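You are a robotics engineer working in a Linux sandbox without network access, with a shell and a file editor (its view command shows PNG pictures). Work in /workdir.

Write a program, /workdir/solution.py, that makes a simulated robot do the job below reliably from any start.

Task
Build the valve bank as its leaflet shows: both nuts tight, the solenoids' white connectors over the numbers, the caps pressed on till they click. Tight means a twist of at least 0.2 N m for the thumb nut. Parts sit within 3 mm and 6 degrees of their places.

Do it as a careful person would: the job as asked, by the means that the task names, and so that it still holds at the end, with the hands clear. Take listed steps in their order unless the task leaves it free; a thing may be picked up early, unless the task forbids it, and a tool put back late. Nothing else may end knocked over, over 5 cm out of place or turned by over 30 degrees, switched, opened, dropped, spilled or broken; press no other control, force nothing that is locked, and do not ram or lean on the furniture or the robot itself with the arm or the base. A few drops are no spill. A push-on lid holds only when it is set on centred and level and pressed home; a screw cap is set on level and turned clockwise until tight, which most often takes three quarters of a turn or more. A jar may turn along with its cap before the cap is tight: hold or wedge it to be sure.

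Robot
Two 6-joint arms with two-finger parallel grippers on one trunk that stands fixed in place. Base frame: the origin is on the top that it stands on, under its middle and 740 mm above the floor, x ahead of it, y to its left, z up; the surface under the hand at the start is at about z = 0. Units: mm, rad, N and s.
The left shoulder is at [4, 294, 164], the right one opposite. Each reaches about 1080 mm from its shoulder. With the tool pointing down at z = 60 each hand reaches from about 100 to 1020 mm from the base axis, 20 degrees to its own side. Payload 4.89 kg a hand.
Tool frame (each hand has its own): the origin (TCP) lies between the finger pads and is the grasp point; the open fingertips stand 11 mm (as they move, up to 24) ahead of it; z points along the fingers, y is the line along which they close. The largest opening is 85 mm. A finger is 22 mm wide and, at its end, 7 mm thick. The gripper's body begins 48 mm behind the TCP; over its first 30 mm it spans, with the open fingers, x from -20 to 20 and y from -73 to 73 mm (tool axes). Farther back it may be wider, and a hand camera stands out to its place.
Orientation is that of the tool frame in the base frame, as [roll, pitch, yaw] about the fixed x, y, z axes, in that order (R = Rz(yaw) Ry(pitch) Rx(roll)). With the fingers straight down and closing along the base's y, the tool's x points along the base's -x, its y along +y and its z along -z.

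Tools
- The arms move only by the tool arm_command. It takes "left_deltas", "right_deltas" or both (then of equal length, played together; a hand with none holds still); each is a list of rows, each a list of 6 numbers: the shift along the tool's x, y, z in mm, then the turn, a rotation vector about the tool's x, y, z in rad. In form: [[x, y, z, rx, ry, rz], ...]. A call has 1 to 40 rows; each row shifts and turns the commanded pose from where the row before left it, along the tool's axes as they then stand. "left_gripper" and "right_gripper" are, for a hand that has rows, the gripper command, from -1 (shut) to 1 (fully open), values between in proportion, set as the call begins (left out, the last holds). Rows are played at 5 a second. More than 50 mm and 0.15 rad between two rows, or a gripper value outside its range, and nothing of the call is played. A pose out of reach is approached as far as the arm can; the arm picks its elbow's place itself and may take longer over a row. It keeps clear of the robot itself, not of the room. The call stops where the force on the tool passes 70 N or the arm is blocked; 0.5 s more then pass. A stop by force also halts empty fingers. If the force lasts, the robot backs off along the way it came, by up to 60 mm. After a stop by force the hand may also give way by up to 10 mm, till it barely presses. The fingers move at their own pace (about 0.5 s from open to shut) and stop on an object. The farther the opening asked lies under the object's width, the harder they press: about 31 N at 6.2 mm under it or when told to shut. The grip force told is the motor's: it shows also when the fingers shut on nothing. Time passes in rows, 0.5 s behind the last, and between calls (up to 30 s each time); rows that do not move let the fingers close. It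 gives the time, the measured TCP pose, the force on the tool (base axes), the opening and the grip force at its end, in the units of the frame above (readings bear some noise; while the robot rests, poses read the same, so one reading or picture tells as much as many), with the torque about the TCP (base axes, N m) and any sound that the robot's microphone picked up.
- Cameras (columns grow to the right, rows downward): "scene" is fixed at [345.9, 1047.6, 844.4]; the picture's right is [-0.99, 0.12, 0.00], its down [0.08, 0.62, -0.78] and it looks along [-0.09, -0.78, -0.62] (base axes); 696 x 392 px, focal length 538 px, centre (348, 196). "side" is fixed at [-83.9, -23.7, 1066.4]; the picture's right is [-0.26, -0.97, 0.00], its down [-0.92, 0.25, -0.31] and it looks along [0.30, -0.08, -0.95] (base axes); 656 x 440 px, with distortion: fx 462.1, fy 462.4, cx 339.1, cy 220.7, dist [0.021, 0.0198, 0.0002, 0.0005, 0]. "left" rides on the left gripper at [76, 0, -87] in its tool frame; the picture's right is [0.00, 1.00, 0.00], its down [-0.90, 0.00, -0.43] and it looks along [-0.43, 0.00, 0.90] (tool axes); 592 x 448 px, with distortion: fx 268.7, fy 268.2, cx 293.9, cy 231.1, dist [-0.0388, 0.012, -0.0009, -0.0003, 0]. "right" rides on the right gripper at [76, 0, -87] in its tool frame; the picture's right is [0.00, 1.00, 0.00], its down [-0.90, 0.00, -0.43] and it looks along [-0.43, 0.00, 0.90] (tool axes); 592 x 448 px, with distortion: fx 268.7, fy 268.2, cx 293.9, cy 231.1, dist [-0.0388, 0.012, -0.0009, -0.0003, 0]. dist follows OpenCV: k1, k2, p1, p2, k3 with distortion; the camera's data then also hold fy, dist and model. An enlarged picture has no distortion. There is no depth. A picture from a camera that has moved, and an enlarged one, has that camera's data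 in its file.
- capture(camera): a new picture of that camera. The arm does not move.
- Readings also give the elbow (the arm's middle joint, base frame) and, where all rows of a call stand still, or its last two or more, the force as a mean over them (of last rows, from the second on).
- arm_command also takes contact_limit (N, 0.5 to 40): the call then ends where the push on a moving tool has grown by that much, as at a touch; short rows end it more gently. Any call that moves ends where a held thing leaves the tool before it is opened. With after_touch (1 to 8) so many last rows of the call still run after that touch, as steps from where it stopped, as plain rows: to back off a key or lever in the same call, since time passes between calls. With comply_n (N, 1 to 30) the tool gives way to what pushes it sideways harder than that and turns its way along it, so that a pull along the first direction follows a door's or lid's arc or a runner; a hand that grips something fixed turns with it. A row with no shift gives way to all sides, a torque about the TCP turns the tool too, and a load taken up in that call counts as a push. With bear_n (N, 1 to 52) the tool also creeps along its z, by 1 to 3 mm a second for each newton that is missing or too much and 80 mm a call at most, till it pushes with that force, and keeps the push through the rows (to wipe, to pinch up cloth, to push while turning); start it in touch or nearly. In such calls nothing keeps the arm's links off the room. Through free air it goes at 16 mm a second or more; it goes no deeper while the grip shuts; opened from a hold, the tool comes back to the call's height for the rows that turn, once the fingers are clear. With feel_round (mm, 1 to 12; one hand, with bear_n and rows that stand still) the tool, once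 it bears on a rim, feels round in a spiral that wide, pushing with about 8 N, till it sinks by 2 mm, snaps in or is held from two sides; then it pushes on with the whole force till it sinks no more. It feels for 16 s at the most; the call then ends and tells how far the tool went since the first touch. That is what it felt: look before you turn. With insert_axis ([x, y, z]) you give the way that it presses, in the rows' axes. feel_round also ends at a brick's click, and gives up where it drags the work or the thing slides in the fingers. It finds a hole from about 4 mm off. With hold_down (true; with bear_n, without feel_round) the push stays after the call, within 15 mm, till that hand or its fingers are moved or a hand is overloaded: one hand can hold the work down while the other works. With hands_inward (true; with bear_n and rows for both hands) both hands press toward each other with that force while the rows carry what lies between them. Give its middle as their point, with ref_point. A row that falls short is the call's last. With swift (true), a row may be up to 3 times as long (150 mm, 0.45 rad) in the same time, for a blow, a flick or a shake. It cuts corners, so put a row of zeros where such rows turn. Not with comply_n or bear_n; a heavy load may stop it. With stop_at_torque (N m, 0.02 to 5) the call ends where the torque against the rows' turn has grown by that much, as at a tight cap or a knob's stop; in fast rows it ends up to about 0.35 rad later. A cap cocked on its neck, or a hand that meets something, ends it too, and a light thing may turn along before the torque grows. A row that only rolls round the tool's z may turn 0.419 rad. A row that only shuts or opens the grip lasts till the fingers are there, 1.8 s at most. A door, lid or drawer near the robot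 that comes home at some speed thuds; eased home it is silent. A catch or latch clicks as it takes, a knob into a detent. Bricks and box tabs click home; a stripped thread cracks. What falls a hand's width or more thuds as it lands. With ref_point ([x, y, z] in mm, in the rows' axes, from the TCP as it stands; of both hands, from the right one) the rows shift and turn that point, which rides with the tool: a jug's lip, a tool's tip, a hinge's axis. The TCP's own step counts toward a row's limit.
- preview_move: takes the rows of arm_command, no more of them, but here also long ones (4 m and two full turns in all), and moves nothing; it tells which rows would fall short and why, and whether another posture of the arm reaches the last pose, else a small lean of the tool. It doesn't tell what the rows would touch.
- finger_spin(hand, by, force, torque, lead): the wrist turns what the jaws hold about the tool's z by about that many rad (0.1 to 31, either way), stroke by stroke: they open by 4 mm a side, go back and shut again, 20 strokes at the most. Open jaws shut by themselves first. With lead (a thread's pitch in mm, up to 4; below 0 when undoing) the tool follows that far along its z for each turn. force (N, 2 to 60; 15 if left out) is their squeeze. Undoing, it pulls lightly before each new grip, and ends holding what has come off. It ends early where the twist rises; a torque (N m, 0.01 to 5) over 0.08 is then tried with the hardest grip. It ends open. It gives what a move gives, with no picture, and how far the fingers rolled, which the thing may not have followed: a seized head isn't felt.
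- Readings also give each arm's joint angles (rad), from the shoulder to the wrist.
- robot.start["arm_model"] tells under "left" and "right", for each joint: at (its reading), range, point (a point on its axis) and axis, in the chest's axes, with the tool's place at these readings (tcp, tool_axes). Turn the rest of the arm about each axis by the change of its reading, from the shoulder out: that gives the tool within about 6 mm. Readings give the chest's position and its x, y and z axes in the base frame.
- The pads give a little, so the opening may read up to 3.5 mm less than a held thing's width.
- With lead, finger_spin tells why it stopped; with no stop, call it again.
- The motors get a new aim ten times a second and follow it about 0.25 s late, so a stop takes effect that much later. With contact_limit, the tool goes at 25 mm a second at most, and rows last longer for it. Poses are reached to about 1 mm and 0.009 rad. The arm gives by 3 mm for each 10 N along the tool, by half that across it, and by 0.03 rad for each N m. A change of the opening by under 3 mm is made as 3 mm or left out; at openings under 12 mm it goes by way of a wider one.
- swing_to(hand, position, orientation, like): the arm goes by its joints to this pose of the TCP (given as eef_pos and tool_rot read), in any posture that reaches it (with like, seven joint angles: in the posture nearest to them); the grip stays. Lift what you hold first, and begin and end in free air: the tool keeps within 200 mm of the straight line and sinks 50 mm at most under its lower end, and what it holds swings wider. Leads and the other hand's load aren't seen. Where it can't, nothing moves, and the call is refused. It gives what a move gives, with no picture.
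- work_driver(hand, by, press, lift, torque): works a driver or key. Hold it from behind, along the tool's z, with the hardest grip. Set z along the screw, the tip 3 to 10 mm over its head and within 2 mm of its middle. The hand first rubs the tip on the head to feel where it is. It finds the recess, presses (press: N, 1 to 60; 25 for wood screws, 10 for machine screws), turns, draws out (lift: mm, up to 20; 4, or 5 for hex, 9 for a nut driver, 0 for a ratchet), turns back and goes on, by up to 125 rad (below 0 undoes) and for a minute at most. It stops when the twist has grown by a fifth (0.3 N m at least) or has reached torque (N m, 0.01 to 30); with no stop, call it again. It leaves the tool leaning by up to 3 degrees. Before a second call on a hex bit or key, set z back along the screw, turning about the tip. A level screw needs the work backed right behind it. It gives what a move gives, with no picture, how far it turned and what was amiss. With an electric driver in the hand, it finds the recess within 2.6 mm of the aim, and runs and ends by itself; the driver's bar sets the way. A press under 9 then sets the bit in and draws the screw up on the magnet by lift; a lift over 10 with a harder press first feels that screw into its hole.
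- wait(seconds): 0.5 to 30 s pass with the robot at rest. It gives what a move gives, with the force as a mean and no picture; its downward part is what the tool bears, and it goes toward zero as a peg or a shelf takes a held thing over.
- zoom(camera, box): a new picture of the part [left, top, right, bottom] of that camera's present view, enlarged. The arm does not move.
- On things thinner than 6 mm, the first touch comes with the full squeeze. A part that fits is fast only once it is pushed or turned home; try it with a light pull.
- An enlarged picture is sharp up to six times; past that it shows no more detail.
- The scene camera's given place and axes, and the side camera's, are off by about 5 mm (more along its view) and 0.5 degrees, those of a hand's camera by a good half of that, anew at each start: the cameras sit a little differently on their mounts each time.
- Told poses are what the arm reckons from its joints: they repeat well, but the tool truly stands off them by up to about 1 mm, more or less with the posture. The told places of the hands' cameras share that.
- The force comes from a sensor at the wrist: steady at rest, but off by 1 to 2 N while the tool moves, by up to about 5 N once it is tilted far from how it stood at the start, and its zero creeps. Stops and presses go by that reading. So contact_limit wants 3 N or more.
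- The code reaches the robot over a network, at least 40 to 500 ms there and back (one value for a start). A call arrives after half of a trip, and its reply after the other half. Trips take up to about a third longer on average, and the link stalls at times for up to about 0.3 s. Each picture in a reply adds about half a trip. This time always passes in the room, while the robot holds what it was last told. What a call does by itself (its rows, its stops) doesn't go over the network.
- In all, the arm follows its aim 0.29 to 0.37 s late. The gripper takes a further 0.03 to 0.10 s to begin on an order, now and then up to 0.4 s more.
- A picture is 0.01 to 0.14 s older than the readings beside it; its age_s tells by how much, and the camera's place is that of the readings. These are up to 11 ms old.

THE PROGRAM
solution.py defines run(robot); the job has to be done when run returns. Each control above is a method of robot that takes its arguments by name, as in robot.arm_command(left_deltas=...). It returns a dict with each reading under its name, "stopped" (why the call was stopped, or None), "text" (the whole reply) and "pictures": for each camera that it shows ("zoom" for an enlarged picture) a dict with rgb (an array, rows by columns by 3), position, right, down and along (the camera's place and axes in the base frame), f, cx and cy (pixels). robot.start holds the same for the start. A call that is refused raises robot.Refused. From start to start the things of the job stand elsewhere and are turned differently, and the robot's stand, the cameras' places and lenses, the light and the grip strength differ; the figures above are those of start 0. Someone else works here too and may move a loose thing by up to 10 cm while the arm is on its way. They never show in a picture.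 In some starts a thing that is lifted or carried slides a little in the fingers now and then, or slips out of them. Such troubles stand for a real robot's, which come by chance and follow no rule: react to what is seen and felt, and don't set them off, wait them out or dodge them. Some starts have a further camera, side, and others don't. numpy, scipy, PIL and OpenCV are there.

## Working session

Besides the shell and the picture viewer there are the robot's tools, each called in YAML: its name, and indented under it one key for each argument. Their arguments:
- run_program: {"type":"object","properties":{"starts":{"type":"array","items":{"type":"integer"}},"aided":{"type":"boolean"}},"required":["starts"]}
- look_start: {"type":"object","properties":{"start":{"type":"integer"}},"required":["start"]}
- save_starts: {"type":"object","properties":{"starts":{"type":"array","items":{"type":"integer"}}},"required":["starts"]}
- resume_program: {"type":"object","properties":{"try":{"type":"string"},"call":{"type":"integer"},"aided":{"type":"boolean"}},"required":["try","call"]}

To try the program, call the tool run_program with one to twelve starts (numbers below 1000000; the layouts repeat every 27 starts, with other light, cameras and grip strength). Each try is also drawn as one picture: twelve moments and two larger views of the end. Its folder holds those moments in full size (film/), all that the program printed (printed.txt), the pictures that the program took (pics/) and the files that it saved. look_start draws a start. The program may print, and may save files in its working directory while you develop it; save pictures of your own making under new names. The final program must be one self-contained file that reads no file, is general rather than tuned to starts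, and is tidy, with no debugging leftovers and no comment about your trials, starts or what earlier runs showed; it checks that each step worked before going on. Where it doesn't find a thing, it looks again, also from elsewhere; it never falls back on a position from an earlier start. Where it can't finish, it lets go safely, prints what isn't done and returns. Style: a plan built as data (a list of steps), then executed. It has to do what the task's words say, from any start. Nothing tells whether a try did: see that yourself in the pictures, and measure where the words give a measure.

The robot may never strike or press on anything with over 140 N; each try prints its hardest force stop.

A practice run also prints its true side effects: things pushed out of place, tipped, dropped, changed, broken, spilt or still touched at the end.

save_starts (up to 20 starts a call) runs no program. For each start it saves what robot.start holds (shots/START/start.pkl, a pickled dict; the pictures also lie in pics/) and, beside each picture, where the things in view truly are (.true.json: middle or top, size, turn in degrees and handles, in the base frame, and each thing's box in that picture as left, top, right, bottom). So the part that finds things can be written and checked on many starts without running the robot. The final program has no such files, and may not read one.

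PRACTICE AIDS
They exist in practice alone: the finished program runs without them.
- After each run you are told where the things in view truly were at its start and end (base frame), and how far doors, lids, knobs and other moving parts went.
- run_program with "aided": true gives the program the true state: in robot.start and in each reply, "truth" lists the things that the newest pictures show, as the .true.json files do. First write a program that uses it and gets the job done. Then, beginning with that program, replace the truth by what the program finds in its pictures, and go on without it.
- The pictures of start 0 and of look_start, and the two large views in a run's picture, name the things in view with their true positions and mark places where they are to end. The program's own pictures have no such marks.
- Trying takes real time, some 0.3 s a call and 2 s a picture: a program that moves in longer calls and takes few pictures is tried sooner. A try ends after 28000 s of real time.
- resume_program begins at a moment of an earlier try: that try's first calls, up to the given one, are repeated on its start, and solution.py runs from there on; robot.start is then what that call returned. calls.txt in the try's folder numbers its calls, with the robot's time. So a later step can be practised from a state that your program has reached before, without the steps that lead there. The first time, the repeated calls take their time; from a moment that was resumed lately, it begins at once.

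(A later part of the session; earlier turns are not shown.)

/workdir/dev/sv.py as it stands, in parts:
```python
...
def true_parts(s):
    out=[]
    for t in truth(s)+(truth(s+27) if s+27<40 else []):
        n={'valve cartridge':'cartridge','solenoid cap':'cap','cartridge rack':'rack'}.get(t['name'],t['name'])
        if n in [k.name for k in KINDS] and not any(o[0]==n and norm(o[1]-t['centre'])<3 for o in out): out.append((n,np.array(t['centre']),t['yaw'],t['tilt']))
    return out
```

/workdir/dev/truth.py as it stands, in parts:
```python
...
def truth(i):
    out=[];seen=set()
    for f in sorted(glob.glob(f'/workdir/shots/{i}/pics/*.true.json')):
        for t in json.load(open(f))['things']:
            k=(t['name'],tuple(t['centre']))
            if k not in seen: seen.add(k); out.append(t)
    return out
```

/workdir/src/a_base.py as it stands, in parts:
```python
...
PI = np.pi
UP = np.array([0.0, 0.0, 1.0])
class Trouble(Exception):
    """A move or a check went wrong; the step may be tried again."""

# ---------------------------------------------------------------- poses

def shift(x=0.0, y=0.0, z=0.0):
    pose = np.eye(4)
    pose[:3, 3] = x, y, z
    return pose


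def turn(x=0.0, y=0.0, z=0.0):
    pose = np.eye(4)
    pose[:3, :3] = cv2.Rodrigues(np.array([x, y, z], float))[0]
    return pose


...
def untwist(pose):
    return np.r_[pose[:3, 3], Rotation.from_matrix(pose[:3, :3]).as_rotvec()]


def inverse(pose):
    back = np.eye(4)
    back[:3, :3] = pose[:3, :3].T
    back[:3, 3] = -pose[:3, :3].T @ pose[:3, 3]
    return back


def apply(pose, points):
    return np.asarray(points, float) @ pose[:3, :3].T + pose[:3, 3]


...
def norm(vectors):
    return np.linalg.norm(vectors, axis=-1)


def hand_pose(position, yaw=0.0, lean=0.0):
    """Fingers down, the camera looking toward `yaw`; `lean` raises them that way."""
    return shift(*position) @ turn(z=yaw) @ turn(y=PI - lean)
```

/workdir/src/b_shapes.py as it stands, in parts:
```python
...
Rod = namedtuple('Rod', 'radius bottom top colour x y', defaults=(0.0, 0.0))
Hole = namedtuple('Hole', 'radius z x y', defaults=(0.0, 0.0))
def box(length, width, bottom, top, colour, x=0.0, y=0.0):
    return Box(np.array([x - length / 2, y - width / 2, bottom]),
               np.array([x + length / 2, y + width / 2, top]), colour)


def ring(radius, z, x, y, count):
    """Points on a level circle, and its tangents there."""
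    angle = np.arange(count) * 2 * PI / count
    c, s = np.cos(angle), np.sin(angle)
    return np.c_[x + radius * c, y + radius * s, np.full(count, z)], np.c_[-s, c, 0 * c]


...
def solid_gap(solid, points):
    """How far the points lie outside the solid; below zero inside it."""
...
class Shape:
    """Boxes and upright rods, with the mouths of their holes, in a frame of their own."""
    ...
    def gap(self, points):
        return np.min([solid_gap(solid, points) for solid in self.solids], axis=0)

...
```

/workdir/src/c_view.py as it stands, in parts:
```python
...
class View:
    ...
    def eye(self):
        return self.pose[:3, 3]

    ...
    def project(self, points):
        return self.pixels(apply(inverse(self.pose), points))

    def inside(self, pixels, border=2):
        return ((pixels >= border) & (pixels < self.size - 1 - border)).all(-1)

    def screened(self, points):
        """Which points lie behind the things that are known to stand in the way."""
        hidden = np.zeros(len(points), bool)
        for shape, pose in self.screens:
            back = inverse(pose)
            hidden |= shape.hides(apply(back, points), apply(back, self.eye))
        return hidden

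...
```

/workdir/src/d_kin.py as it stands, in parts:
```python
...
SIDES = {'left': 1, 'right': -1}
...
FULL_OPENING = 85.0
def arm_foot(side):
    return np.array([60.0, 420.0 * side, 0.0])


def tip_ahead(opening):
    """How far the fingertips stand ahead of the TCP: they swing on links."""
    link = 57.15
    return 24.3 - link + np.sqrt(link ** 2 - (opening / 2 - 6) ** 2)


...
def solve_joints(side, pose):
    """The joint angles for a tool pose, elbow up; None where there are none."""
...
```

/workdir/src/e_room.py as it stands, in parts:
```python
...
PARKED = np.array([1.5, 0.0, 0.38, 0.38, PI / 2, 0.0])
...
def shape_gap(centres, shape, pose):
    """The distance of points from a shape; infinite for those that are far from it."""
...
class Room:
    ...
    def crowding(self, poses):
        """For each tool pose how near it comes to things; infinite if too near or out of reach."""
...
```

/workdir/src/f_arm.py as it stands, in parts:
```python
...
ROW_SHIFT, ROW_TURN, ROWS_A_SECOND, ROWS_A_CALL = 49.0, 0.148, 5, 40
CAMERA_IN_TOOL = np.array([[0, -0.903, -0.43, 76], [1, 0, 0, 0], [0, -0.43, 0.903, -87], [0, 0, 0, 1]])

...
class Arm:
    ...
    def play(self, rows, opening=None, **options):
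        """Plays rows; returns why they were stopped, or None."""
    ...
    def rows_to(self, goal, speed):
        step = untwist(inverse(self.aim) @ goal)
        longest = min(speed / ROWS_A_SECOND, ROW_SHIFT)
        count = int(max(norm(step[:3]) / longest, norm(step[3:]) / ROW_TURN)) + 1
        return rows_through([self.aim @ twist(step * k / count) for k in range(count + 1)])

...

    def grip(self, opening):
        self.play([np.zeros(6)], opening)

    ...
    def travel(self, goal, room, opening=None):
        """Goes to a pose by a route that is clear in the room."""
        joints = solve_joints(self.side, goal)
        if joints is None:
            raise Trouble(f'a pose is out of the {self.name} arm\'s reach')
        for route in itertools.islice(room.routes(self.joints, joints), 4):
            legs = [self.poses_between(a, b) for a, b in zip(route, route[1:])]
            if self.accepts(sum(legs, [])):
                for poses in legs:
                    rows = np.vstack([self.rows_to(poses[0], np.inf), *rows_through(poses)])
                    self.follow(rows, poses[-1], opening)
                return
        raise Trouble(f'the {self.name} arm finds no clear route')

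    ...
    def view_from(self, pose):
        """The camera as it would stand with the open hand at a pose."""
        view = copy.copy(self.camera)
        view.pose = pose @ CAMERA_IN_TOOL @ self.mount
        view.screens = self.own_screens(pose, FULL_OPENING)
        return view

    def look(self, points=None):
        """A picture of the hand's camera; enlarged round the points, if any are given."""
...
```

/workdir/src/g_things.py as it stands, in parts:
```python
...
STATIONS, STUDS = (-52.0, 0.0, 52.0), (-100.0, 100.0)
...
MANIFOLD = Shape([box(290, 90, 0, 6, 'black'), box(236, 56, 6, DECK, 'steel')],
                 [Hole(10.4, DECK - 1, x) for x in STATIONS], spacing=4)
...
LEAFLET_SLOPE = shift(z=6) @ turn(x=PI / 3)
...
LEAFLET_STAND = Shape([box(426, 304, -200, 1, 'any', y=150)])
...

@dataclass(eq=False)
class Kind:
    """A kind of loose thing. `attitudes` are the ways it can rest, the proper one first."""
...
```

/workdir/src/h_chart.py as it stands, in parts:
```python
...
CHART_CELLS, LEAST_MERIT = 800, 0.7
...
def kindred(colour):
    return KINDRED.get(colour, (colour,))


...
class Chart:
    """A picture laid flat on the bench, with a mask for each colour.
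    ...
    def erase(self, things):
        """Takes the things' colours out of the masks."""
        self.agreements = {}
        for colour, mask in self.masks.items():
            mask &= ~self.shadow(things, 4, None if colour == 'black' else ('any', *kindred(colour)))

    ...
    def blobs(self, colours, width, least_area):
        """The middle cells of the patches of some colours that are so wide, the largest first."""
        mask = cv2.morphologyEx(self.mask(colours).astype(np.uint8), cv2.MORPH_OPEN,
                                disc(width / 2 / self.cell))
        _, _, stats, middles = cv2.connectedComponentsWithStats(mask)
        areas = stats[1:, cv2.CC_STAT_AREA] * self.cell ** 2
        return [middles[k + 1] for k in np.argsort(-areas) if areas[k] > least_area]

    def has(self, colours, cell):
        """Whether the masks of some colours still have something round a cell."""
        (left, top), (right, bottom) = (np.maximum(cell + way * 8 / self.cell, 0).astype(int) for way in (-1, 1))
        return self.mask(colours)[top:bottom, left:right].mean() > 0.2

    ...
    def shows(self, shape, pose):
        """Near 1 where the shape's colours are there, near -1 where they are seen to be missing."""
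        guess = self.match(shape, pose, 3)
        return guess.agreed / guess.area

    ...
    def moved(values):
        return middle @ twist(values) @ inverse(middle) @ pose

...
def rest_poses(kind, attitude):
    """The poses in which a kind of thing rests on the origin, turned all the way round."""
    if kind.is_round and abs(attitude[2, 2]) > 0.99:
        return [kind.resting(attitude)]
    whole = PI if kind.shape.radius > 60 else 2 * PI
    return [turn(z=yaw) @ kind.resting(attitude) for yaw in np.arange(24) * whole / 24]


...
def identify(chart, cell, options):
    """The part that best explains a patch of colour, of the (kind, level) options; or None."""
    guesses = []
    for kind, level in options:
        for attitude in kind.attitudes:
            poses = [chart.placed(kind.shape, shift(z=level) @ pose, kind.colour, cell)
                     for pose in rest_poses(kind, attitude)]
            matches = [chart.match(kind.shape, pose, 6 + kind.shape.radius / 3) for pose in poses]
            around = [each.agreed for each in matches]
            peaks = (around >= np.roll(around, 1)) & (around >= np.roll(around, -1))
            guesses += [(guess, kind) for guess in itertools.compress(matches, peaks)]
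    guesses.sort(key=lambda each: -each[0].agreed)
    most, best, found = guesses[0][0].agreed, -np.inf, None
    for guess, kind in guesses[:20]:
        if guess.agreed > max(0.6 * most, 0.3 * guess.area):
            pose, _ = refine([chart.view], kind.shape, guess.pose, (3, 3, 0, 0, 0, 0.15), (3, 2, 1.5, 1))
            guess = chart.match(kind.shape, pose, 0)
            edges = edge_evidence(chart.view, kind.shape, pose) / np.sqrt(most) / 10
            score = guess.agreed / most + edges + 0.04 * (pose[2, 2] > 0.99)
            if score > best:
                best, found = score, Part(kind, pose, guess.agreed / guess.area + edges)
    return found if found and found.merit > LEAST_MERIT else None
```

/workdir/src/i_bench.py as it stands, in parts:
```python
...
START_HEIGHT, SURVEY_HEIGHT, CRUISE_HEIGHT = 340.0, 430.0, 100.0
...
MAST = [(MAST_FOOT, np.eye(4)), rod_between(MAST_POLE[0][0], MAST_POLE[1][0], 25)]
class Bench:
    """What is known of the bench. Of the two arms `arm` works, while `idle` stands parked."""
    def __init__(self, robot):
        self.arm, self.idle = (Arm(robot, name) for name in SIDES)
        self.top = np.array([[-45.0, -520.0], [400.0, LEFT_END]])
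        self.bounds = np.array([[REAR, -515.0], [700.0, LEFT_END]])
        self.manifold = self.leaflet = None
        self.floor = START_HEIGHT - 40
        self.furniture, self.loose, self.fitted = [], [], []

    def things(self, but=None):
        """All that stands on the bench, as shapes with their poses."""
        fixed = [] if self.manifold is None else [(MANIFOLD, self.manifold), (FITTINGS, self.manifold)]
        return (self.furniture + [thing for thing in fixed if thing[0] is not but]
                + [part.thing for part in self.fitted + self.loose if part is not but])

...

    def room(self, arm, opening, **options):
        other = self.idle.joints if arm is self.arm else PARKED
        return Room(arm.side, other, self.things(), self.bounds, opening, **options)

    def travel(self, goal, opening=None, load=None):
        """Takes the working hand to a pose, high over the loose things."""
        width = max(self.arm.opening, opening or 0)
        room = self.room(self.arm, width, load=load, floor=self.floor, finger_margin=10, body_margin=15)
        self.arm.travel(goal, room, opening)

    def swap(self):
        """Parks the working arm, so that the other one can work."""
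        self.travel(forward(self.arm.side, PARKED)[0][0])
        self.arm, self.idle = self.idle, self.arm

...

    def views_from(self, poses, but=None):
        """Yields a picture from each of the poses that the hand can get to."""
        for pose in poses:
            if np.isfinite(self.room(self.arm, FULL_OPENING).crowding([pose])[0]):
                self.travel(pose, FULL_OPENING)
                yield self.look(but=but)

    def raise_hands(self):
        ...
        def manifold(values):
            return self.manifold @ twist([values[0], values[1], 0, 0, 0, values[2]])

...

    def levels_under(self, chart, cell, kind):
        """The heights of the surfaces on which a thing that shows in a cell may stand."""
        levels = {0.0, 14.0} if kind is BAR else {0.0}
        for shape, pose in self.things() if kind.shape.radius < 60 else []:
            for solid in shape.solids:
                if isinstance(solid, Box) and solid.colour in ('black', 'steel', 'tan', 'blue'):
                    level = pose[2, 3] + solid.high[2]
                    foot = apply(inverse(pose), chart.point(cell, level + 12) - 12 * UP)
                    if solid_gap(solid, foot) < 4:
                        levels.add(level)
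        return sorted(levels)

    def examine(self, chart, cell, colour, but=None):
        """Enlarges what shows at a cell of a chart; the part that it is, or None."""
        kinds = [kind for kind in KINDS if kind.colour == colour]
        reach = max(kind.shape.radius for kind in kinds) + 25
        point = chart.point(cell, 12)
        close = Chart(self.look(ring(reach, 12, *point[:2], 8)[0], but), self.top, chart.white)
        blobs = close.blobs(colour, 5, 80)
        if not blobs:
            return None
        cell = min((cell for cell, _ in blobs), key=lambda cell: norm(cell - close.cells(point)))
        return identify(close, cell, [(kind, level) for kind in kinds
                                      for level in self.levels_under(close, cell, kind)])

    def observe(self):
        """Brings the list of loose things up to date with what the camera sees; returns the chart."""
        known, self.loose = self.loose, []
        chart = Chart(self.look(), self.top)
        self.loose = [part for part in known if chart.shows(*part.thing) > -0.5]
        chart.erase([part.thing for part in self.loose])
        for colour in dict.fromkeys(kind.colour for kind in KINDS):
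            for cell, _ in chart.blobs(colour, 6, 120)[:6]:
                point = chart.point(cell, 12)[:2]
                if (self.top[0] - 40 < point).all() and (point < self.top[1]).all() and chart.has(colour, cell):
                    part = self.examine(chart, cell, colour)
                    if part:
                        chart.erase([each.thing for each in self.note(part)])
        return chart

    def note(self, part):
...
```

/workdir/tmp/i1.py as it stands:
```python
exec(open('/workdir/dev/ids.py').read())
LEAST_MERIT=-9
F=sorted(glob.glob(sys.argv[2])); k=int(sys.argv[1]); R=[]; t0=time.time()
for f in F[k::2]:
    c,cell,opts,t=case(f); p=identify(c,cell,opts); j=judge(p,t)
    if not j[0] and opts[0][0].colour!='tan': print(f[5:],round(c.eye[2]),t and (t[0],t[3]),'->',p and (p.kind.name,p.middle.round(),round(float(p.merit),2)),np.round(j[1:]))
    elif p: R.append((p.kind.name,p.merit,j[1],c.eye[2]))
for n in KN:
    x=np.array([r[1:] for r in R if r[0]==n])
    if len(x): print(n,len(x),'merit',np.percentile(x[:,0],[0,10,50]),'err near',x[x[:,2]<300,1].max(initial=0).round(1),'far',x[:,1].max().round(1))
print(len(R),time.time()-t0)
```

```bash
cd /workdir
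python3 - <<'E'
def sub(f,a,b):
    s=open(f).read(); assert s.count(a)>=1,(f,a); open(f,'w').write(s.replace(a,b,1))
f='src/g_things.py'
s=open(f).read(); a=s.index("@dataclass(eq=False)\nclass Kind")
s=s[:a]+'''Pinch = namedtuple('Pinch', 'point yaw width')
ROUND = 24


@dataclass(eq=False)
class Kind:
    """A kind of loose thing.

    `attitudes` are the ways it can rest, the proper one first. `spins` is how often it looks
    alike in one turn about its z. `pinches` are where the fingers may take it, the best first.
    """
    name: str
    shape: Shape
    colour: str
    count: int
    attitudes: list
    spins: int
    pinches: tuple = ()

    def resting(self, attitude):
        """The pose in which it rests so on the origin."""
        middle = apply(attitude, self.shape.middle)
        return shift(-middle[0], -middle[1], -apply(attitude, self.shape.corners)[:, 2].min()) @ attitude

    def alike(self, pose):
        """The poses that cannot be told from this one."""
        return [pose @ turn(z=2 * PI * k / self.spins) for k in range(self.spins)]


@dataclass(eq=False)
class Part:
    """A loose thing; `merit` is how well it was recognised in `view`."""
    kind: Kind
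    pose: np.ndarray
    merit: float = 1.0
    view: View = None

    @property
    def middle(self):
        return apply(self.pose, self.kind.shape.middle)

    @property
    def corners(self):
        return apply(self.pose, self.kind.shape.corners)

    @property
    def thing(self):
        return self.kind.shape, self.pose


UPRIGHT, UPENDED, LYING = np.eye(4), turn(y=PI), turn(y=PI / 2)
REST_HEIGHT = 14.0
CARTRIDGE = Kind('cartridge', Shape([Rod(10, 0, 23, 'brass'), Rod(14, 23, 27, 'brass'),
                                     Rod(6, 27, 66, 'steel'), Rod(4, 66, 77, 'steel')]),
                 'brass', 3, [UPRIGHT, turn(y=1.4), turn(y=1.765)], ROUND,
                 (Pinch((0, 0, 35.5), 0, 12), Pinch((0, 0, 43), 0, 12)))
BAR = Kind('clamp bar', Shape([box(232, 36, 0, 8, 'blue')], [Hole(6.4, 8, x) for x in STATIONS]
                              + [Hole(4.2, 8, x) for x in STUDS], spacing=3),
           'blue', 1, [UPRIGHT], 2, tuple(Pinch((x, 0, 4), 0, 36) for x in (0, 26, -26)))
NUT = Kind('thumb nut', Shape([Rod(7, 0, 6, 'brass'), Rod(12.3, 6, 18, 'brass')],
                              [Hole(4.25, 18), Hole(4.25, 0)]),
           'brass', 2, [UPRIGHT, turn(y=0.85), LYING, UPENDED], ROUND, (Pinch((0, 0, 12), 0, 25),))
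CAP = Kind('cap', Shape([Rod(9.5, 0, 15, 'yellow')], [Hole(4.2, 0)]),
           'yellow', 3, [UPRIGHT, LYING, UPENDED], ROUND, (Pinch((0, 0, 8.5), 0, 19),))
SOLENOIDS = [Kind(f'{colour} solenoid',
                  Shape([box(30, 34, 0, 32, colour), box(20, 12, 6, 25, 'white', y=-23)],
                        [Hole(6.5, 32), Hole(6.5, 0)]),
                  colour, 1, [UPRIGHT, LYING, turn(x=-PI / 2), turn(x=PI / 2)], 1,
                  (Pinch((0, 0, 16), PI / 2, 30), Pinch((0, -6, 16), 0, 46),
                   Pinch((0, 11, 16), PI / 2, 30), Pinch((0, -11, 16), PI / 2, 30)))
             for colour in ('red', 'black', 'green')]
RACK = Kind('rack', Shape([box(170, 48, 0, 20, 'tan')], spacing=4), 'tan', 1, [UPRIGHT], 2)
BAR_REST = Kind('bar rest', Shape([box(12, 60, 0, REST_HEIGHT, 'tan', x) for x in (-75, 75)]
                                  + [box(138, 16, 0, 7, 'tan')], spacing=4), 'tan', 1, [UPRIGHT], 2)
PARTS = [BAR, CARTRIDGE, NUT, CAP, *SOLENOIDS]
KINDS = [BAR, RACK, BAR_REST, *PARTS[1:]]
'''
open(f,'w').write(s)
f='src/h_chart.py'
sub(f,'''    if kind.is_round and abs(attitude[2, 2]) > 0.99:
        return [kind.resting(attitude)]
    whole = PI if kind.shape.radius > 60 else 2 * PI
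    return [turn(z=yaw) @ kind.resting(attitude) for yaw in np.arange(24) * whole / 24]''','''    spins = kind.spins if abs(attitude[2, 2]) > 0.99 else 1
    count = 1 if spins == ROUND else 24
    return [turn(z=2 * PI / spins * k / count) @ kind.resting(attitude) for k in range(count)]''')
sub(f,"Part(kind, pose, guess.agreed / guess.area + edges)","Part(kind, pose, guess.agreed / guess.area + edges, chart.view)")
f='src/i_bench.py'
s=open(f).read(); a=s.index("    def levels_under")
s=s[:a]+'''    def levels_under(self, chart, cell, kind):
        """The heights of the surfaces on which a thing that shows in a cell may stand."""
        def foot(level):
            return chart.point(cell, level + 12) - 12 * UP

        levels = {0.0, REST_HEIGHT} if kind is BAR else {0.0}
        for shape, pose in self.things() if kind.spins != 2 else []:
            for solid in shape.solids:
                if isinstance(solid, Box) and solid.colour in ('black', 'steel', 'tan', 'blue'):
                    level = pose[2, 3] + solid.high[2]
                    if pose[2, 2] > 0.99 and solid_gap(solid, apply(inverse(pose), foot(level))) < 6:
                        levels.add(level)
        levels |= {seat[2] for each, seat in self.open_seats if each is kind and norm(foot(seat[2]) - seat) < 25}
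        return sorted(levels)

    def examine(self, chart, cell, colour):
        """Enlarges what shows at a cell of a chart; the part that it is, or None."""
        kinds = [kind for kind in KINDS if kind.colour in kindred(colour)]
        reach = max(kind.shape.radius for kind in kinds) + 25
        point = chart.point(cell, 12)
        close = Chart(self.look(ring(reach, 12, *point[:2], 8)[0]), self.top, chart.white)
        cells = close.blobs(kindred(colour), 5, 80)
        if not cells:
            return None
        cell = min(cells, key=lambda cell: norm(cell - close.cells(point)))
        return identify(close, cell, [(kind, level) for kind in kinds
                                      for level in self.levels_under(close, cell, kind)])

    def observe(self):
        """Brings the list of loose things up to date with what the camera sees; returns the chart."""
        known, self.loose = self.loose, []
        chart = Chart(self.look(), self.top)
        self.loose = [part for part in known if chart.shows(*part.thing) > -0.5]
        chart.erase([part.thing for part in self.loose])
        for colours in dict.fromkeys(kindred(kind.colour) for kind in KINDS):
            for cell in chart.blobs(colours, 6, 120)[:10]:
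                point = chart.point(cell, 12)[:2]
                if ((self.top[0] - 60 < point).all() and (point < self.top[1]).all() and chart.has(colours, cell)
                        and any(self.lacks(kind) for kind in KINDS if kind.colour in colours)):
                    part = self.examine(chart, cell, colours[0])
                    if part:
                        chart.erase([each.thing for each in self.note(part)])
        return chart

    def sight(self, part):
        """Looks afresh at a listed part from near by; returns what is there now, or None."""
        self.chart = self.observe()
        if part not in self.loose:
            return None
        self.loose.remove(part)
        found = self.examine(self.chart, self.chart.cells(part.middle), part.kind.colour)
        return found and self.note(found)[0]

    def note(self, part):
        """Lists a part, in place of what was taken to be there; returns what it has listed."""
        parts = [part]
        if part.kind is BAR and abs(part.pose[2, 3] - REST_HEIGHT) < 1:
            parts.append(Part(BAR_REST, shift(z=-REST_HEIGHT) @ part.pose))
        for new in parts:
            self.loose = [old for old in self.loose if old.kind.colour not in kindred(new.kind.colour)
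                          or norm(old.middle[:2] - new.middle[:2]) > 15] + [new]
        return parts

    def lacks(self, kind):
        return sum(part.kind is kind for part in self.loose + self.fitted) < kind.count

    def spots(self, spacing):
        """A grid of points just over the bench."""
        xs, ys = (np.arange(low + 15, high, spacing) for low, high in self.top.T)
        return np.array([[x, y, 10] for x in xs for y in ys if abs(y - self.manifold[1, 3]) < 600])

    def search(self, kinds):
        """Looks the bench over, with one hand and then the other, till all these parts are listed."""
        spots = self.spots(30)
        unseen = 1 / (1 + (norm(spots[:, :2] - self.arm.pose[:2, 3]) / 250) ** 2)
        for is_second in (False, True):
            if is_second:
                self.swap()
            lookouts = self.lookouts(spots)
            for _ in range(min(7, len(lookouts))):
                pose, seen = lookouts.pop(np.argmax([unseen @ seen for _, seen in lookouts]))
                unseen[seen] *= 0.02
                if self.reaches(pose):
                    self.observe()
                if not any(map(self.lacks, kinds)):
                    return

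    def lookouts(self, spots):
        """Poses high over the bench, each with the spots that show well from it."""
        poses = [hand_pose((x, self.manifold[1, 3] + y, SURVEY_HEIGHT), yaw) for x in (130, 230, 330)
                 for y in range(-420, 421, 140) for yaw in (0, PI / 2, PI, -PI / 2)]
        costs = self.room(self.arm, FULL_OPENING, body_margin=25).crowding(poses)
        lookouts = []
        screens = [thing for thing in self.screens() if thing[0] is not MANIFOLD and thing[0].radius > 60]
        for pose in itertools.compress(poses, costs < 0.3):
            view = self.arm.view_from(pose)
            view.screens += screens
            steep = norm(spots[:, :2] - view.eye[:2]) < 0.8 * view.eye[2]
            lookouts.append((pose, steep & view.inside(view.project(spots), 25) & ~view.screened(spots)))
        return lookouts

    def free_spots(self, kind, near):
        """A few places, not far from a point, where a part can stand with room all round."""
        spots = self.spots(25)
        posts = [(Shape([Rod(190, 0, 20, 'any')]), shift(*arm_foot(side))) for side in SIDES.values()]
        gaps = [shape_gap(spots, *thing) for thing in self.things() + posts + MAST]
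        gaps = np.min(gaps + [spots[:, 0] - 60, spots[:, 1] - self.top[0, 1] - 70], axis=0) - kind.shape.radius
        merits = np.where(gaps > 5, np.minimum(gaps, 55) - 0.03 * norm(spots - near), -np.inf)
        chosen = []
        while len(chosen) < 4 and np.isfinite(merits.max()):
            chosen.append(spots[merits.argmax()] * [1, 1, 0])
            merits[norm(spots - chosen[-1]) < 130] = -np.inf
        return chosen
'''
open(f,'w').write(s)
sub(f,"self.manifold = self.leaflet = None","self.manifold = self.leaflet = self.chart = self.hold = None")
sub(f,"self.furniture, self.loose, self.fitted = [], [], []","self.furniture, self.loose, self.fitted, self.open_seats = [], [], [], []")
sub(f,"def room(self, arm, opening, **options):","def room(self, arm, opening, but=None, **options):")
sub(f,"other, self.things(), self.bounds","other, self.things(but), self.bounds")
sub(f,'''    def travel(self, goal, opening=None, load=None):
        """Takes the working hand to a pose, high over the loose things."""
''','''    def travel(self, goal, opening=None):
        """Takes the working hand to a pose, high over the loose things."""
        load = self.hold and apply(self.hold.held, self.hold.kind.shape.corners)
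''')
sub(f,'''    def views_from(self, poses, but=None):
        """Yields a picture from each of the poses that the hand can get to."""
        for pose in poses:
            if np.isfinite(self.room(self.arm, FULL_OPENING).crowding([pose])[0]):
                self.travel(pose, FULL_OPENING)
                yield self.look(but=but)
''','''    def reaches(self, pose):
        """Takes the open hand to a pose, if it can get there."""
        try:
            if np.isfinite(self.room(self.arm, FULL_OPENING).crowding([pose])[0]):
                self.travel(pose, FULL_OPENING)
                return True
        except NoRoute:
            pass
        return False

    def views_from(self, poses, but=None):
        """Yields a picture from each of the poses that the hand can get to."""
        return (self.look(but=but) for pose in poses if self.reaches(pose))
''')
sub('src/a_base.py','''# ---------------------------------------------------------------- poses''','''class NoRoute(Trouble):
    """A pose cannot be got to; nothing has moved."""


# ---------------------------------------------------------------- poses''')
f='src/f_arm.py'
sub(f,"raise Trouble(f'a pose is out","raise NoRoute(f'a pose is out")
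sub(f,"raise Trouble(f'the {self.name} arm finds no","raise NoRoute(f'the {self.name} arm finds no")
sub(f,'''    def grip(self, opening):''','''    def bear(self, force, **options):
        """Pushes along the fingers with a force and eases off; returns the pose that it got to."""
        stopped = self.play(np.zeros((5, 6)), bear_n=force, **options)
        pose, give = self.pose, GIVE * max(self.push, 0)
        if stopped and 'feel_round' not in options:
            raise Trouble(f'the {self.name} arm was stopped: {stopped}')
        if give > 1.5:
            self.play([[0, 0, 1 - give, 0, 0, 0]])
        self.aim = self.pose
        return pose @ shift(z=give / 10)

    def withdraw(self, distance, speed=100):
        """Draws back along the fingers, out of touch."""
        stopped = self.play(self.rows_to(self.aim @ shift(z=-distance), speed))
        self.aim = self.pose
        if stopped:
            raise Trouble(f'the {self.name} arm was stopped: {stopped}')

    def grip(self, opening):''')
sub(f,"CAMERA_IN_TOOL =","GIVE = 0.3  # mm that the arm yields along the tool for each N\nCAMERA_IN_TOOL =")
E
cat > src/j_grips.py <<'E'


# ---------------------------------------------------------------- choosing how to take a part

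DEPTHS = (5.5, 3.0, 1.0)  # how far the fingertips may reach beyond a pinch's point
FINGER_ROOM, HOVER_HEIGHT = 10.0, 110.0
# A grip's pose is the tool's in the part's frame. A move takes the part to its seat or, if it has
# an attitude, to a free spot, where it is set down that way up.
Grip = namedtuple('Grip', 'pose width cost')
Move = namedtuple('Move', 'cost arm part grip attitude')
cost = attrgetter('cost')


def grips(kind, leans):
    sides = (0, PI) if kind.spins == 1 or len(leans) > 1 else (0,)
    for (rank, pinch), (number, depth), side, lean in itertools.product(
            enumerate(kind.pinches), enumerate(DEPTHS), sides, leans):
        pose = hand_pose(pinch.point, pinch.yaw + side, lean) @ shift(z=depth - tip_ahead(pinch.width))
        yield Grip(pose, pinch.width, 1.5 * min(rank, 2) + 2.0 * number)


def lean_of(tool):
    """How far the fingers lean from straight down; infinite unless they close level."""
    lean = np.arccos(np.clip(-tool[2, 2], -1, 1))
    return lean if abs(tool[2, 1]) < 0.1 and lean < 1.1 else np.inf


def hover(tool):
    """The pose from which the hand comes down along its fingers."""
    return tool @ shift(z=HOVER_HEIGHT / tool[2, 2])


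def grip_costs(bench, arm, kind, grip, places, part=None):
    """How crowded it is to hold a part at each of some places, and to carry it to or from there."""
    tools = np.array([place @ grip.pose for place in places])
    costs = 3 * np.array([lean_of(tool) for tool in tools]) ** 2
    opening = grip.width + FINGER_ROOM
    there = bench.room(arm, opening, floor=0.8 + tip_ahead(grip.width) - tip_ahead(opening))
    costs[costs < np.inf] += there.crowding(tools[costs < np.inf])
    ways = [pose for tool in tools[costs < np.inf] for pose in (tool @ shift(z=-35), tool @ shift(z=-70), hover(tool))]
    laden = bench.room(arm, opening, but=part, load=apply(inverse(grip.pose), kind.shape.corners))
    costs[costs < np.inf] += laden.crowding(ways).reshape(-1, 3).mean(1)
    return costs


def pick_up(bench, arm, part, grip):
    """The best of the ways round in which a grip can take a part, with its cost added."""
    places = part.kind.alike(part.pose)
    costs = grip_costs(bench, arm, part.kind, grip, places, part)
    costs += [0.25 * norm(untwist(inverse(arm.pose) @ place @ grip.pose)[3:]) for place in places]
    return Grip(inverse(part.pose) @ places[costs.argmin()] @ grip.pose, grip.width, grip.cost + costs.min())


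def onto_seat(bench, arm, kind, grip, seat):
    """The best of the ways round in which a part in a grip can be seated: its cost and its pose.

    A nut needs room for whole turns, and begins where the wrist has the longest turn ahead.
    """
    places = kind.alike(seat)
    costs = grip_costs(bench, arm, kind, grip, places)
    joints = [solve_joints(arm.side, place @ grip.pose) for place in places]
    rolls = np.array([np.nan if each is None else arm.side * each[5] for each in joints])
    if kind is NUT:
        is_free = np.isfinite(costs).sum() >= len(costs) - 2 and np.isfinite(costs[np.abs(rolls) < 3]).all()
        costs += np.nan_to_num(np.abs(rolls - 2.5)) * 2 if is_free else np.inf
    else:
        costs += np.nan_to_num(np.abs(rolls)) * 0.1
    return costs.min(), places[costs.argmin()]


def onto_spot(bench, arm, kind, grip, attitude, spots):
    """The best place on one of some spots for a part in a grip: its cost and its pose."""
    places = [shift(*spot) @ turn(z=k * PI / 4) @ kind.resting(attitude) for spot in spots for k in range(8)]
    if not places:
        return np.inf, None
    costs = grip_costs(bench, arm, kind, grip, places) + 0.1 * (np.arange(len(places)) // 8)
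    return costs.min(), places[costs.argmin()]


def direct_moves(bench, arm, parts, seat):
    for grip in grips(parts[0].kind, [0.0]):
        takes = [(part, pick_up(bench, arm, part, grip)) for part in parts if part.pose[2, 2] > 0.99]
        takes = [(part, taken) for part, taken in takes if np.isfinite(taken.cost)]
        if takes:
            seating, _ = onto_seat(bench, arm, parts[0].kind, grip, seat)
            yield from (Move(taken.cost + seating, arm, part, taken, None) for part, taken in takes)


def relay_moves(bench, arm, part):
    """Yields moves that set a part down in the open, as nearly upright as one move can get it."""
    kind = part.kind
    spots = bench.free_spots(kind, part.middle)
    leaning = [(grip, pick_up(bench, arm, part, grip)) for grip in grips(kind, np.arange(-17, 19) * PI / 18)]
    for number, attitude in enumerate(kind.attitudes):
        options = [(taken.cost + 3 * lean_of(attitude @ grip.pose) ** 2, grip, taken) for grip, taken in leaning]
        for estimate, grip, taken in sorted(options, key=lambda option: option[0])[:40]:
            setting = onto_spot(bench, arm, kind, grip, attitude, spots)[0] if np.isfinite(estimate) else np.inf
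            if np.isfinite(setting):
                pose = inverse(part.pose) @ part.pose @ taken.pose
                yield Move(taken.cost + setting + 20 * (number > 0), arm, part, taken._replace(pose=pose),
                           attitude @ grip.pose @ inverse(taken.pose))
                return


def choose_move(bench, kind, seat):
    """The next move toward seating a part of a kind; a neighbour's, if that is in its way."""
    parts = sorted((part for part in bench.loose if part.kind is kind), key=attrgetter('merit'))[-kind.count:]
    if not parts:
        raise Trouble(f'no {kind.name} is to be seen')
    neighbours = [other for other in bench.loose if other.kind.pinches and other not in parts
                  and min(other.kind.shape.gap(apply(inverse(other.pose), part.middle)) for part in parts) < 90]
    rounds = [lambda arm: direct_moves(bench, arm, parts, seat)]
    rounds += [lambda arm, part=part: relay_moves(bench, arm, part) for part in parts + neighbours]
    for moves_of in rounds:
        moves = list(moves_of(bench.arm))
        if not any(move.cost < 8 for move in moves):
            moves += [move._replace(cost=move.cost + 2) for move in moves_of(bench.idle)]
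        if any(np.isfinite(move.cost) for move in moves):
            return min(moves, key=cost)
    raise Trouble(f'neither hand can get at a {kind.name}')
E
python3 - <<'E'
f='/workdir/src/j_grips.py'; s=open(f).read()
s=s.replace("""                pose = inverse(part.pose) @ part.pose @ taken.pose
                yield Move(taken.cost + setting + 20 * (number > 0), arm, part, taken._replace(pose=pose),
                           attitude @ grip.pose @ inverse(taken.pose))
""","""                yield Move(taken.cost + setting + 20 * (number > 0), arm, part, taken,
                           attitude @ grip.pose @ inverse(taken.pose))
""")
open(f,'w').write(s)
E
cat > dev/fake.py <<'E'
exec(open('/workdir/dev/sv.py').read())
class FA:
    def __init__(s,name): s.name=name; s.side=SIDES[name]; s.joints=PARKED; s.pose=hand_pose((200,0,200)); s.opening=40
KN={k.name:k for k in KINDS}
def fake(i):
    b=Bench.__new__(Bench); b.arm,b.idle=FA('right'),FA('left'); b.hold=None
    T=truth(i); Lt=[t for t in T if 'leaflet' in t['name']][0]; L=Lt['centre']
    fx=469 if L[0]>500 else 419; cy=round((L[1]+3)/50)*50-3
    b.manifold=shift(fx-215,cy,0)@turn(z=-PI/2)
    b.leaflet=shift(*L[:2],0)@turn(z=np.radians(Lt['yaw']))@shift(y=-97.5)@LEAFLET_SLOPE
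    b.furniture=[(LEAFLET_STAND,b.leaflet),(Shape([box(260,2400,0,135,'any',x=130)]),shift(fx))]
    b.top=np.array([[-45,cy-591],[fx,700.]]); b.bounds=np.array([[-330,cy-591],[fx+260,700.]]); b.floor=100
    b.loose=[]; b.fitted=[]; b.open_seats=[]
    for n,c,yaw,tilt in true_parts(i):
        if n in('bar rest','rack'): continue
        k=KN[n]; att=turn(y=1.765) if tilt>50 else UPRIGHT
        P=shift(*c[:2],0)@turn(z=np.radians(yaw))@k.resting(att)
        if k is BAR: P=shift(z=14)@P
        if k is CARTRIDGE and c[2]>42: P=shift(z=6)@P
        b.note(Part(k,P))
    b.note(Part(RACK,shift(fx-142,cy+300)@turn(z=PI/2)))
    return b
SEATS=[(CARTRIDGE,shift(x,0,22)) for x in STATIONS]+[(BAR,shift(z=49.7))]+[(NUT,shift(x,0,57.7)) for x in STUDS]+[(k,shift(x,0,57.7)) for k,x in zip(SOLENOIDS,STATIONS)]+[(CAP,shift(x,0,91)) for x in STATIONS]
def dry(b,seats=SEATS):
    out=[]
    for kind,seat in seats:
        seat=b.manifold@seat
        for tries in range(5):
            t=time.time()
            try: m=choose_move(b,kind,seat)
            except Trouble as e: out.append(f'FAIL {kind.name}'); break
            if m.arm is not b.arm: b.arm,b.idle=b.idle,b.arm; out.append('|')
            b.loose.remove(m.part)
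            if m.attitude is None:
                b.fitted.append(Part(kind,seat)); out.append(f'{kind.name[:3]}{m.cost:.0f}'+('' if m.grip.width==kind.pinches[0].width else '*')); break
            c,P=onto_spot(b,m.arm,m.part.kind,m.grip,m.attitude,b.free_spots(m.part.kind,m.part.middle))
            out.append(f'[{m.part.kind.name[:3]} {m.cost:.0f} w{m.grip.width} lean {lean_of(m.part.pose@m.grip.pose):.2f}>{lean_of(P@m.grip.pose):.2f} up {P[2,2]:.1f} {P[:2,3].round()} {time.time()-t:.0f}s]')
            if P[2,2]>.99 and m.part.kind.spins==ROUND: P=shift(*P[:3,3])
            elif m.part.kind.spins==ROUND: P=shift(*P[:3,3])@turn(z=np.arctan2(P[1,2],P[0,2]))@turn(y=np.arccos(P[2,2]))
            b.note(Part(m.part.kind,P))
    return out
E
cat > tmp/f1.py <<'E'
exec(open('/workdir/dev/fake.py').read())
for i in range(int(sys.argv[1]),27,2):
    t=time.time(); o=dry(fake(i)); print(i,' '.join(o),round(time.time()-t),flush=True)
E
export OMP_NUM_THREADS=1; timeout 560 python3 tmp/f1.py 0 >tmp/o0 2>&1 & timeout 560 python3 tmp/f1.py 1; wait; cat tmp/o0
```

```text
1 car2 car2 car2 FAIL clamp bar thu3 | thu4 red3 bla3 gre3* cap3 cap3 cap4 9
3 car2 car2 car2 cla3 | thu4 thu3 [red 5 w46 lean 0.35>0.35 up 1.0 [ 351. -504.] 1s] | red5 bla4 gre4* cap3 cap3 cap3 6
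5 car2 car3 car10 cla3 | thu4 thu3 [red 3 w30 lean 0.35>0.35 up 1.0 [ 295. -298.] 1s] red3* [bla 4 w46 lean 0.35>0.35 up 1.0 [ 289. -304.] 1s] bla4 gre4* cap4 cap4 | cap5 6
7 car2 car2 car2 cla3 thu3 [thu 6 w25 lean 0.52>0.52 up 1.0 [ 145. -179.] 1s] | thu4 | red7* | bla5* gre4* cap3 cap3 [cap 4 w19 lean 0.17>0.17 up 1.0 [145. 171.] 2s] cap3 8
9 car2 car2 car2 cla3 thu3 thu3 red4 bla4 gre7* cap3 cap3 | cap5 5
11 car2 car2 car6 cla3 thu3 | thu4 red3 bla4* gre9 cap3 cap3 [cap 7 w19 lean 0.52>0.52 up 1.0 [145. 171.] 1s] cap3 6
13 car2 car6 | car5 cla6 thu2 | thu10 | red5 bla4* gre4* cap3 cap4 [cap 5 w19 lean 0.35>0.35 up 1.0 [ 395. -279.] 1s] cap3 5
15 car2 car2 car2 cla3 thu3 | thu5 red3 [bla 5 w46 lean 0.35>0.35 up 1.0 [ 366. -308.] 1s] bla4* gre4* cap3 cap3 cap3 7
17 car2 car2 car3 cla3 thu3 | thu5 red3 [bla 5 w46 lean 0.35>0.35 up 1.0 [ 314. -529.] 1s] | bla6 gre5 cap3 | cap5 [cap 4 w19 lean 0.17>0.17 up 1.0 [ 145. -179.] 1s] cap3 7
19 car2 car2 car2 cla3 | thu4 thu2 FAIL red solenoid bla3 | gre6* cap3 | cap5 cap6 5
21 car2 car2 [car 12 w12 lean 0.72>1.05 up 1.0 [ 320. -329.] 4s] car2 cla3 thu3 [thu 5 w25 lean 0.52>0.52 up 1.0 [ 320. -379.] 1s] thu3 red4 bla4 gre4* cap3 [cap 3 w19 lean 0.17>0.17 up 1.0 [ 395. -379.] 1s] cap3 [cap 5 w19 lean 0.35>0.35 up 1.0 [ 295. -529.] 1s] cap4 11
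23 car2 car2 car6 cla3 thu3 [thu 3 w25 lean 0.35>0.35 up 1.0 [ 295. -554.] 1s] thu3 [red 5 w46 lean 0.35>0.35 up 1.0 [ 316. -525.] 1s] red3 bla4 gre5* cap3 cap4 [cap 6 w19 lean 0.35>0.35 up 1.0 [ 395. -504.] 1s] cap3 7
25 car2 car2 [car 24 w12 lean 0.02>0.35 up 0.2 [343. 419.] 3s] | [car 10 w12 lean 0.35>1.05 up 1.0 [370.  96.] 2s] car2 cla8 thu2 thu3 | red5* bla3 [gre 3 w30 lean 0.35>0.35 up 1.0 [ 370. -385.] 1s] gre3* cap3 cap3 | cap5 11
0 car2 car2 car2 cla3 | thu4 [thu 2 w25 lean 0.17>0.17 up 1.0 [ 295. -254.] 2s] thu2 red4 bla4 | gre10 cap3 | cap5 [cap 6 w19 lean 0.35>0.35 up 1.0 [320.  -4.] 1s] cap3 9
2 car2 car3 [car 12 w12 lean 0.72>1.05 up 1.0 [270. 596.] 4s] | car4 | cla5 thu4 [thu 5 w25 lean 0.52>0.52 up 1.0 [ 345. -454.] 1s] thu3 red4 | bla5* gre4 cap3 cap3 cap3 9
4 car2 car2 car2 cla3 thu3 | thu4 red3 bla4 gre6 cap3 cap3 cap4 6
6 car2 car2 car2 cla3 | thu4 [thu 3 w25 lean 0.35>0.35 up 1.0 [ 395. -404.] 1s] thu3 red3 bla4 gre4* cap3 cap6 | cap5 7
8 car2 car3 [car 3 w12 lean 0.17>0.17 up 1.0 [145. 171.] 3s] car2 cla3 thu6 | thu4 red3 bla6 gre4 cap3 cap3 [cap 3 w19 lean 0.17>0.17 up 1.0 [ 320. -454.] 1s] | cap5 8
10 car2 car2 [car 4 w12 lean 0.35>0.35 up 1.0 [345. 496.] 3s] | car4 cla6 thu2 thu2 red3 bla4* gre4* cap3 cap4 [cap 6 w19 lean 0.35>0.35 up 1.0 [ 320. -454.] 1s] | cap5 8
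12 car2 car2 car3 cla3 thu3 | thu4 red9 bla4 gre5* cap3 cap4 [cap 4 w19 lean 0.17>0.17 up 1.0 [ 170. -179.] 1s] cap3 6
14 car2 car2 car5 cla4 | thu5 [thu 3 w25 lean 0.35>0.35 up 1.0 [ 295. -304.] 2s] thu2 red4 bla5* gre4* cap3 cap3 cap4 6
16 car2 car2 car6 cla3 thu3 | thu5 | red7* bla4 | gre7* cap3 cap3 | cap5 4
18 car2 car2 [car 2 w12 lean 0.17>0.17 up 1.0 [145. 121.] 3s] car2 cla3 thu3 | thu4 red3 bla4* gre3* cap3 cap3 cap3 7
20 car2 car2 car2 cla3 thu3 thu3 | red5 [bla 3 w30 lean 0.17>0.17 up 1.0 [ 320. -298.] 1s] bla3* gre4* cap3 cap3 cap3 6
22 car2 car2 car3 cla3 | thu5 FAIL thumb nut red4* bla3 gre3 cap3 cap3 [cap 5 w19 lean 0.35>0.35 up 1.0 [ 395. -329.] 1s] cap3 5
24 car2 car2 car3 cla3 thu3 [thu 5 w25 lean 0.52>0.52 up 1.0 [ 370. -429.] 1s] thu3 | red6 bla3* gre4* cap3 | cap6 [cap 3 w19 lean 0.17>0.17 up 1.0 [ 295. -529.] 1s] cap4 6
26 car2 car2 car4 cla3 thu3 thu4 red4* bla4* | gre6* cap3 cap3 cap3 4
```

```bash
cd /workdir && cat > tmp/f2.py <<'E'
exec(open('/workdir/dev/fake.py').read())
def rows(R):
    out=[]
    for g in ['arm','wrist','hand','fingers']:
        out+=[f'{g}/{n}' for n in ['post','pole']+[f'other{k}' for k in range(8)]+(['ownpost','ownhousing','ownupper'] if g!='arm' else [])+[f'thing{k}' for k in range(len(R.things))]+['mast','x0','x1','wall','y1','floor']]
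    return out
for i in range(27):
    b=fake(i)
    for p in b.loose:
        if not p.kind.pinches or p.pose[2,2]<.99: continue
        res=[]
        for arm in (b.arm,b.idle):
            best=(-1e3,'reach')
            for g in grips(p.kind,[0.]):
                R=b.room(arm,g.width+10); R.things=R.things[:4]; N=rows(R)
                for pl in p.kind.alike(p.pose):
                    T=pl@g.pose; Q=[solve_joints(arm.side,x) for x in (T,T@shift(z=-35),T@shift(z=-70),hover(T))]
                    if any(q is None for q in Q): continue
                    G=R.gaps(Q); k=np.unravel_index(G.argmin(),G.shape)
                    if G.min()>best[0]: best=(round(G.min()),N[k[0]],int(k[1]))
                if p.kind.spins==ROUND: break
            res.append(best)
        if max(r[0] for r in res)<0: print(i,p.kind.name,p.middle[:2].round(),'wall',b.top[0,1],'R',res[0],'L',res[1])
E
python3 tmp/f2.py
```

```text
0 thumb nut [  47. -130.] wall -644.0 R (-18, 'arm/wall', 3) L (-7, 'wrist/pole', 0)
0 cap [ 13. -76.] wall -644.0 R (-4, 'hand/mast', 0) L (-36, 'wrist/pole', 0)
2 thumb nut [ 196. -455.] wall -594.0 R (-1000.0, 'reach') L (-13, 'arm/pole', 0)
3 red solenoid [ 213. -501.] wall -694.0 R (-1000.0, 'reach') L (-1000.0, 'reach')
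5 cartridge [ 68. -41.] wall -694.0 R (-5, 'hand/mast', 0) L (-5, 'hand/mast', 0)
5 red solenoid [ 181. -387.] wall -694.0 R (-1000.0, 'reach') L (-6, 'hand/post', 0)
5 black solenoid [ 239. -505.] wall -694.0 R (-1000.0, 'reach') L (-1000.0, 'reach')
6 thumb nut [ 427. -389.] wall -694.0 R (-15, 'fingers/thing1', 0) L (-15, 'fingers/thing1', 0)
7 thumb nut [  63. -285.] wall -594.0 R (-1000.0, 'reach') L (-13, 'fingers/other0', 2)
7 cap [100.  -6.] wall -594.0 R (-7, 'hand/mast', 0) L (-7, 'hand/mast', 0)
8 cartridge [113. 306.] wall -594.0 R (-7, 'hand/other0', 0) L (-1000.0, 'reach')
8 cap [ 267. -481.] wall -594.0 R (-1000.0, 'reach') L (-1000.0, 'reach')
10 cartridge [ 63. 291.] wall -594.0 R (-20, 'fingers/other0', 1) L (-1000.0, 'reach')
10 cap [ 169. -493.] wall -594.0 R (-1000.0, 'reach') L (-1000.0, 'reach')
11 cartridge [424. 280.] wall -594.0 R (-6, 'hand/thing1', 0) L (-6, 'hand/thing1', 0)
11 cap [78. 17.] wall -594.0 R (-20, 'hand/mast', 0) L (-20, 'hand/mast', 0)
12 cap [ 131. -313.] wall -544.0 R (-1000.0, 'reach') L (-4, 'hand/post', 0)
13 cartridge [426. 278.] wall -594.0 R (-7, 'hand/thing1', 0) L (-7, 'hand/thing1', 0)
13 thumb nut [ 303. -458.] wall -594.0 R (-3, 'wrist/ownpost', 0) L (-1000.0, 'reach')
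13 cap [ 433. -287.] wall -594.0 R (-21, 'fingers/thing1', 0) L (-21, 'fingers/thing1', 0)
14 thumb nut [   4. -112.] wall -594.0 R (-53, 'arm/wall', 3) L (-46, 'wrist/pole', 0)
15 black solenoid [ 85. -14.] wall -594.0 R (-17, 'hand/mast', 0) L (-17, 'hand/mast', 0)
16 cartridge [434. 184.] wall -694.0 R (-9, 'hand/thing1', 0) L (-9, 'hand/thing1', 0)
17 black solenoid [ 190. -493.] wall -694.0 R (-1000.0, 'reach') L (-1000.0, 'reach')
17 cap [  81. -282.] wall -694.0 R (-1000.0, 'reach') L (-4, 'fingers/other0', 2)
18 cartridge [224. 469.] wall -594.0 R (-1000.0, 'reach') L (-1000.0, 'reach')
19 red solenoid [ 225. -536.] wall -594.0 R (-1000.0, 'reach') L (-1000.0, 'reach')
20 black solenoid [  25. -279.] wall -594.0 R (-1000.0, 'reach') L (-7, 'hand/other0', 1)
21 thumb nut [ 170. -500.] wall -694.0 R (-1000.0, 'reach') L (-1000.0, 'reach')
21 cap [ 227. -521.] wall -694.0 R (-1000.0, 'reach') L (-1000.0, 'reach')
22 cap [ 431. -331.] wall -644.0 R (-17, 'hand/thing1', 0) L (-17, 'hand/thing1', 0)
23 cartridge [427. 166.] wall -694.0 R (-8, 'hand/thing1', 0) L (-8, 'hand/thing1', 0)
23 red solenoid [ 436. -571.] wall -694.0 R (-26, 'hand/thing1', 0) L (-1000.0, 'reach')
23 thumb nut [ 224. -513.] wall -694.0 R (-1000.0, 'reach') L (-1000.0, 'reach')
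23 cap [ 434. -502.] wall -694.0 R (-20, 'fingers/thing1', 0) L (-1000.0, 'reach')
24 thumb nut [ 167. -489.] wall -694.0 R (-1000.0, 'reach') L (-1000.0, 'reach')
24 cap [ 260. -489.] wall -694.0 R (-1000.0, 'reach') L (-1000.0, 'reach')
25 green solenoid [ 420. -380.] wall -644.0 R (-9, 'hand/thing1', 0) L (-9, 'hand/thing1', 0)
26 cartridge [419. 275.] wall -594.0 R (-4, 'hand/thing1', 0) L (-4, 'hand/thing1', 0)
```

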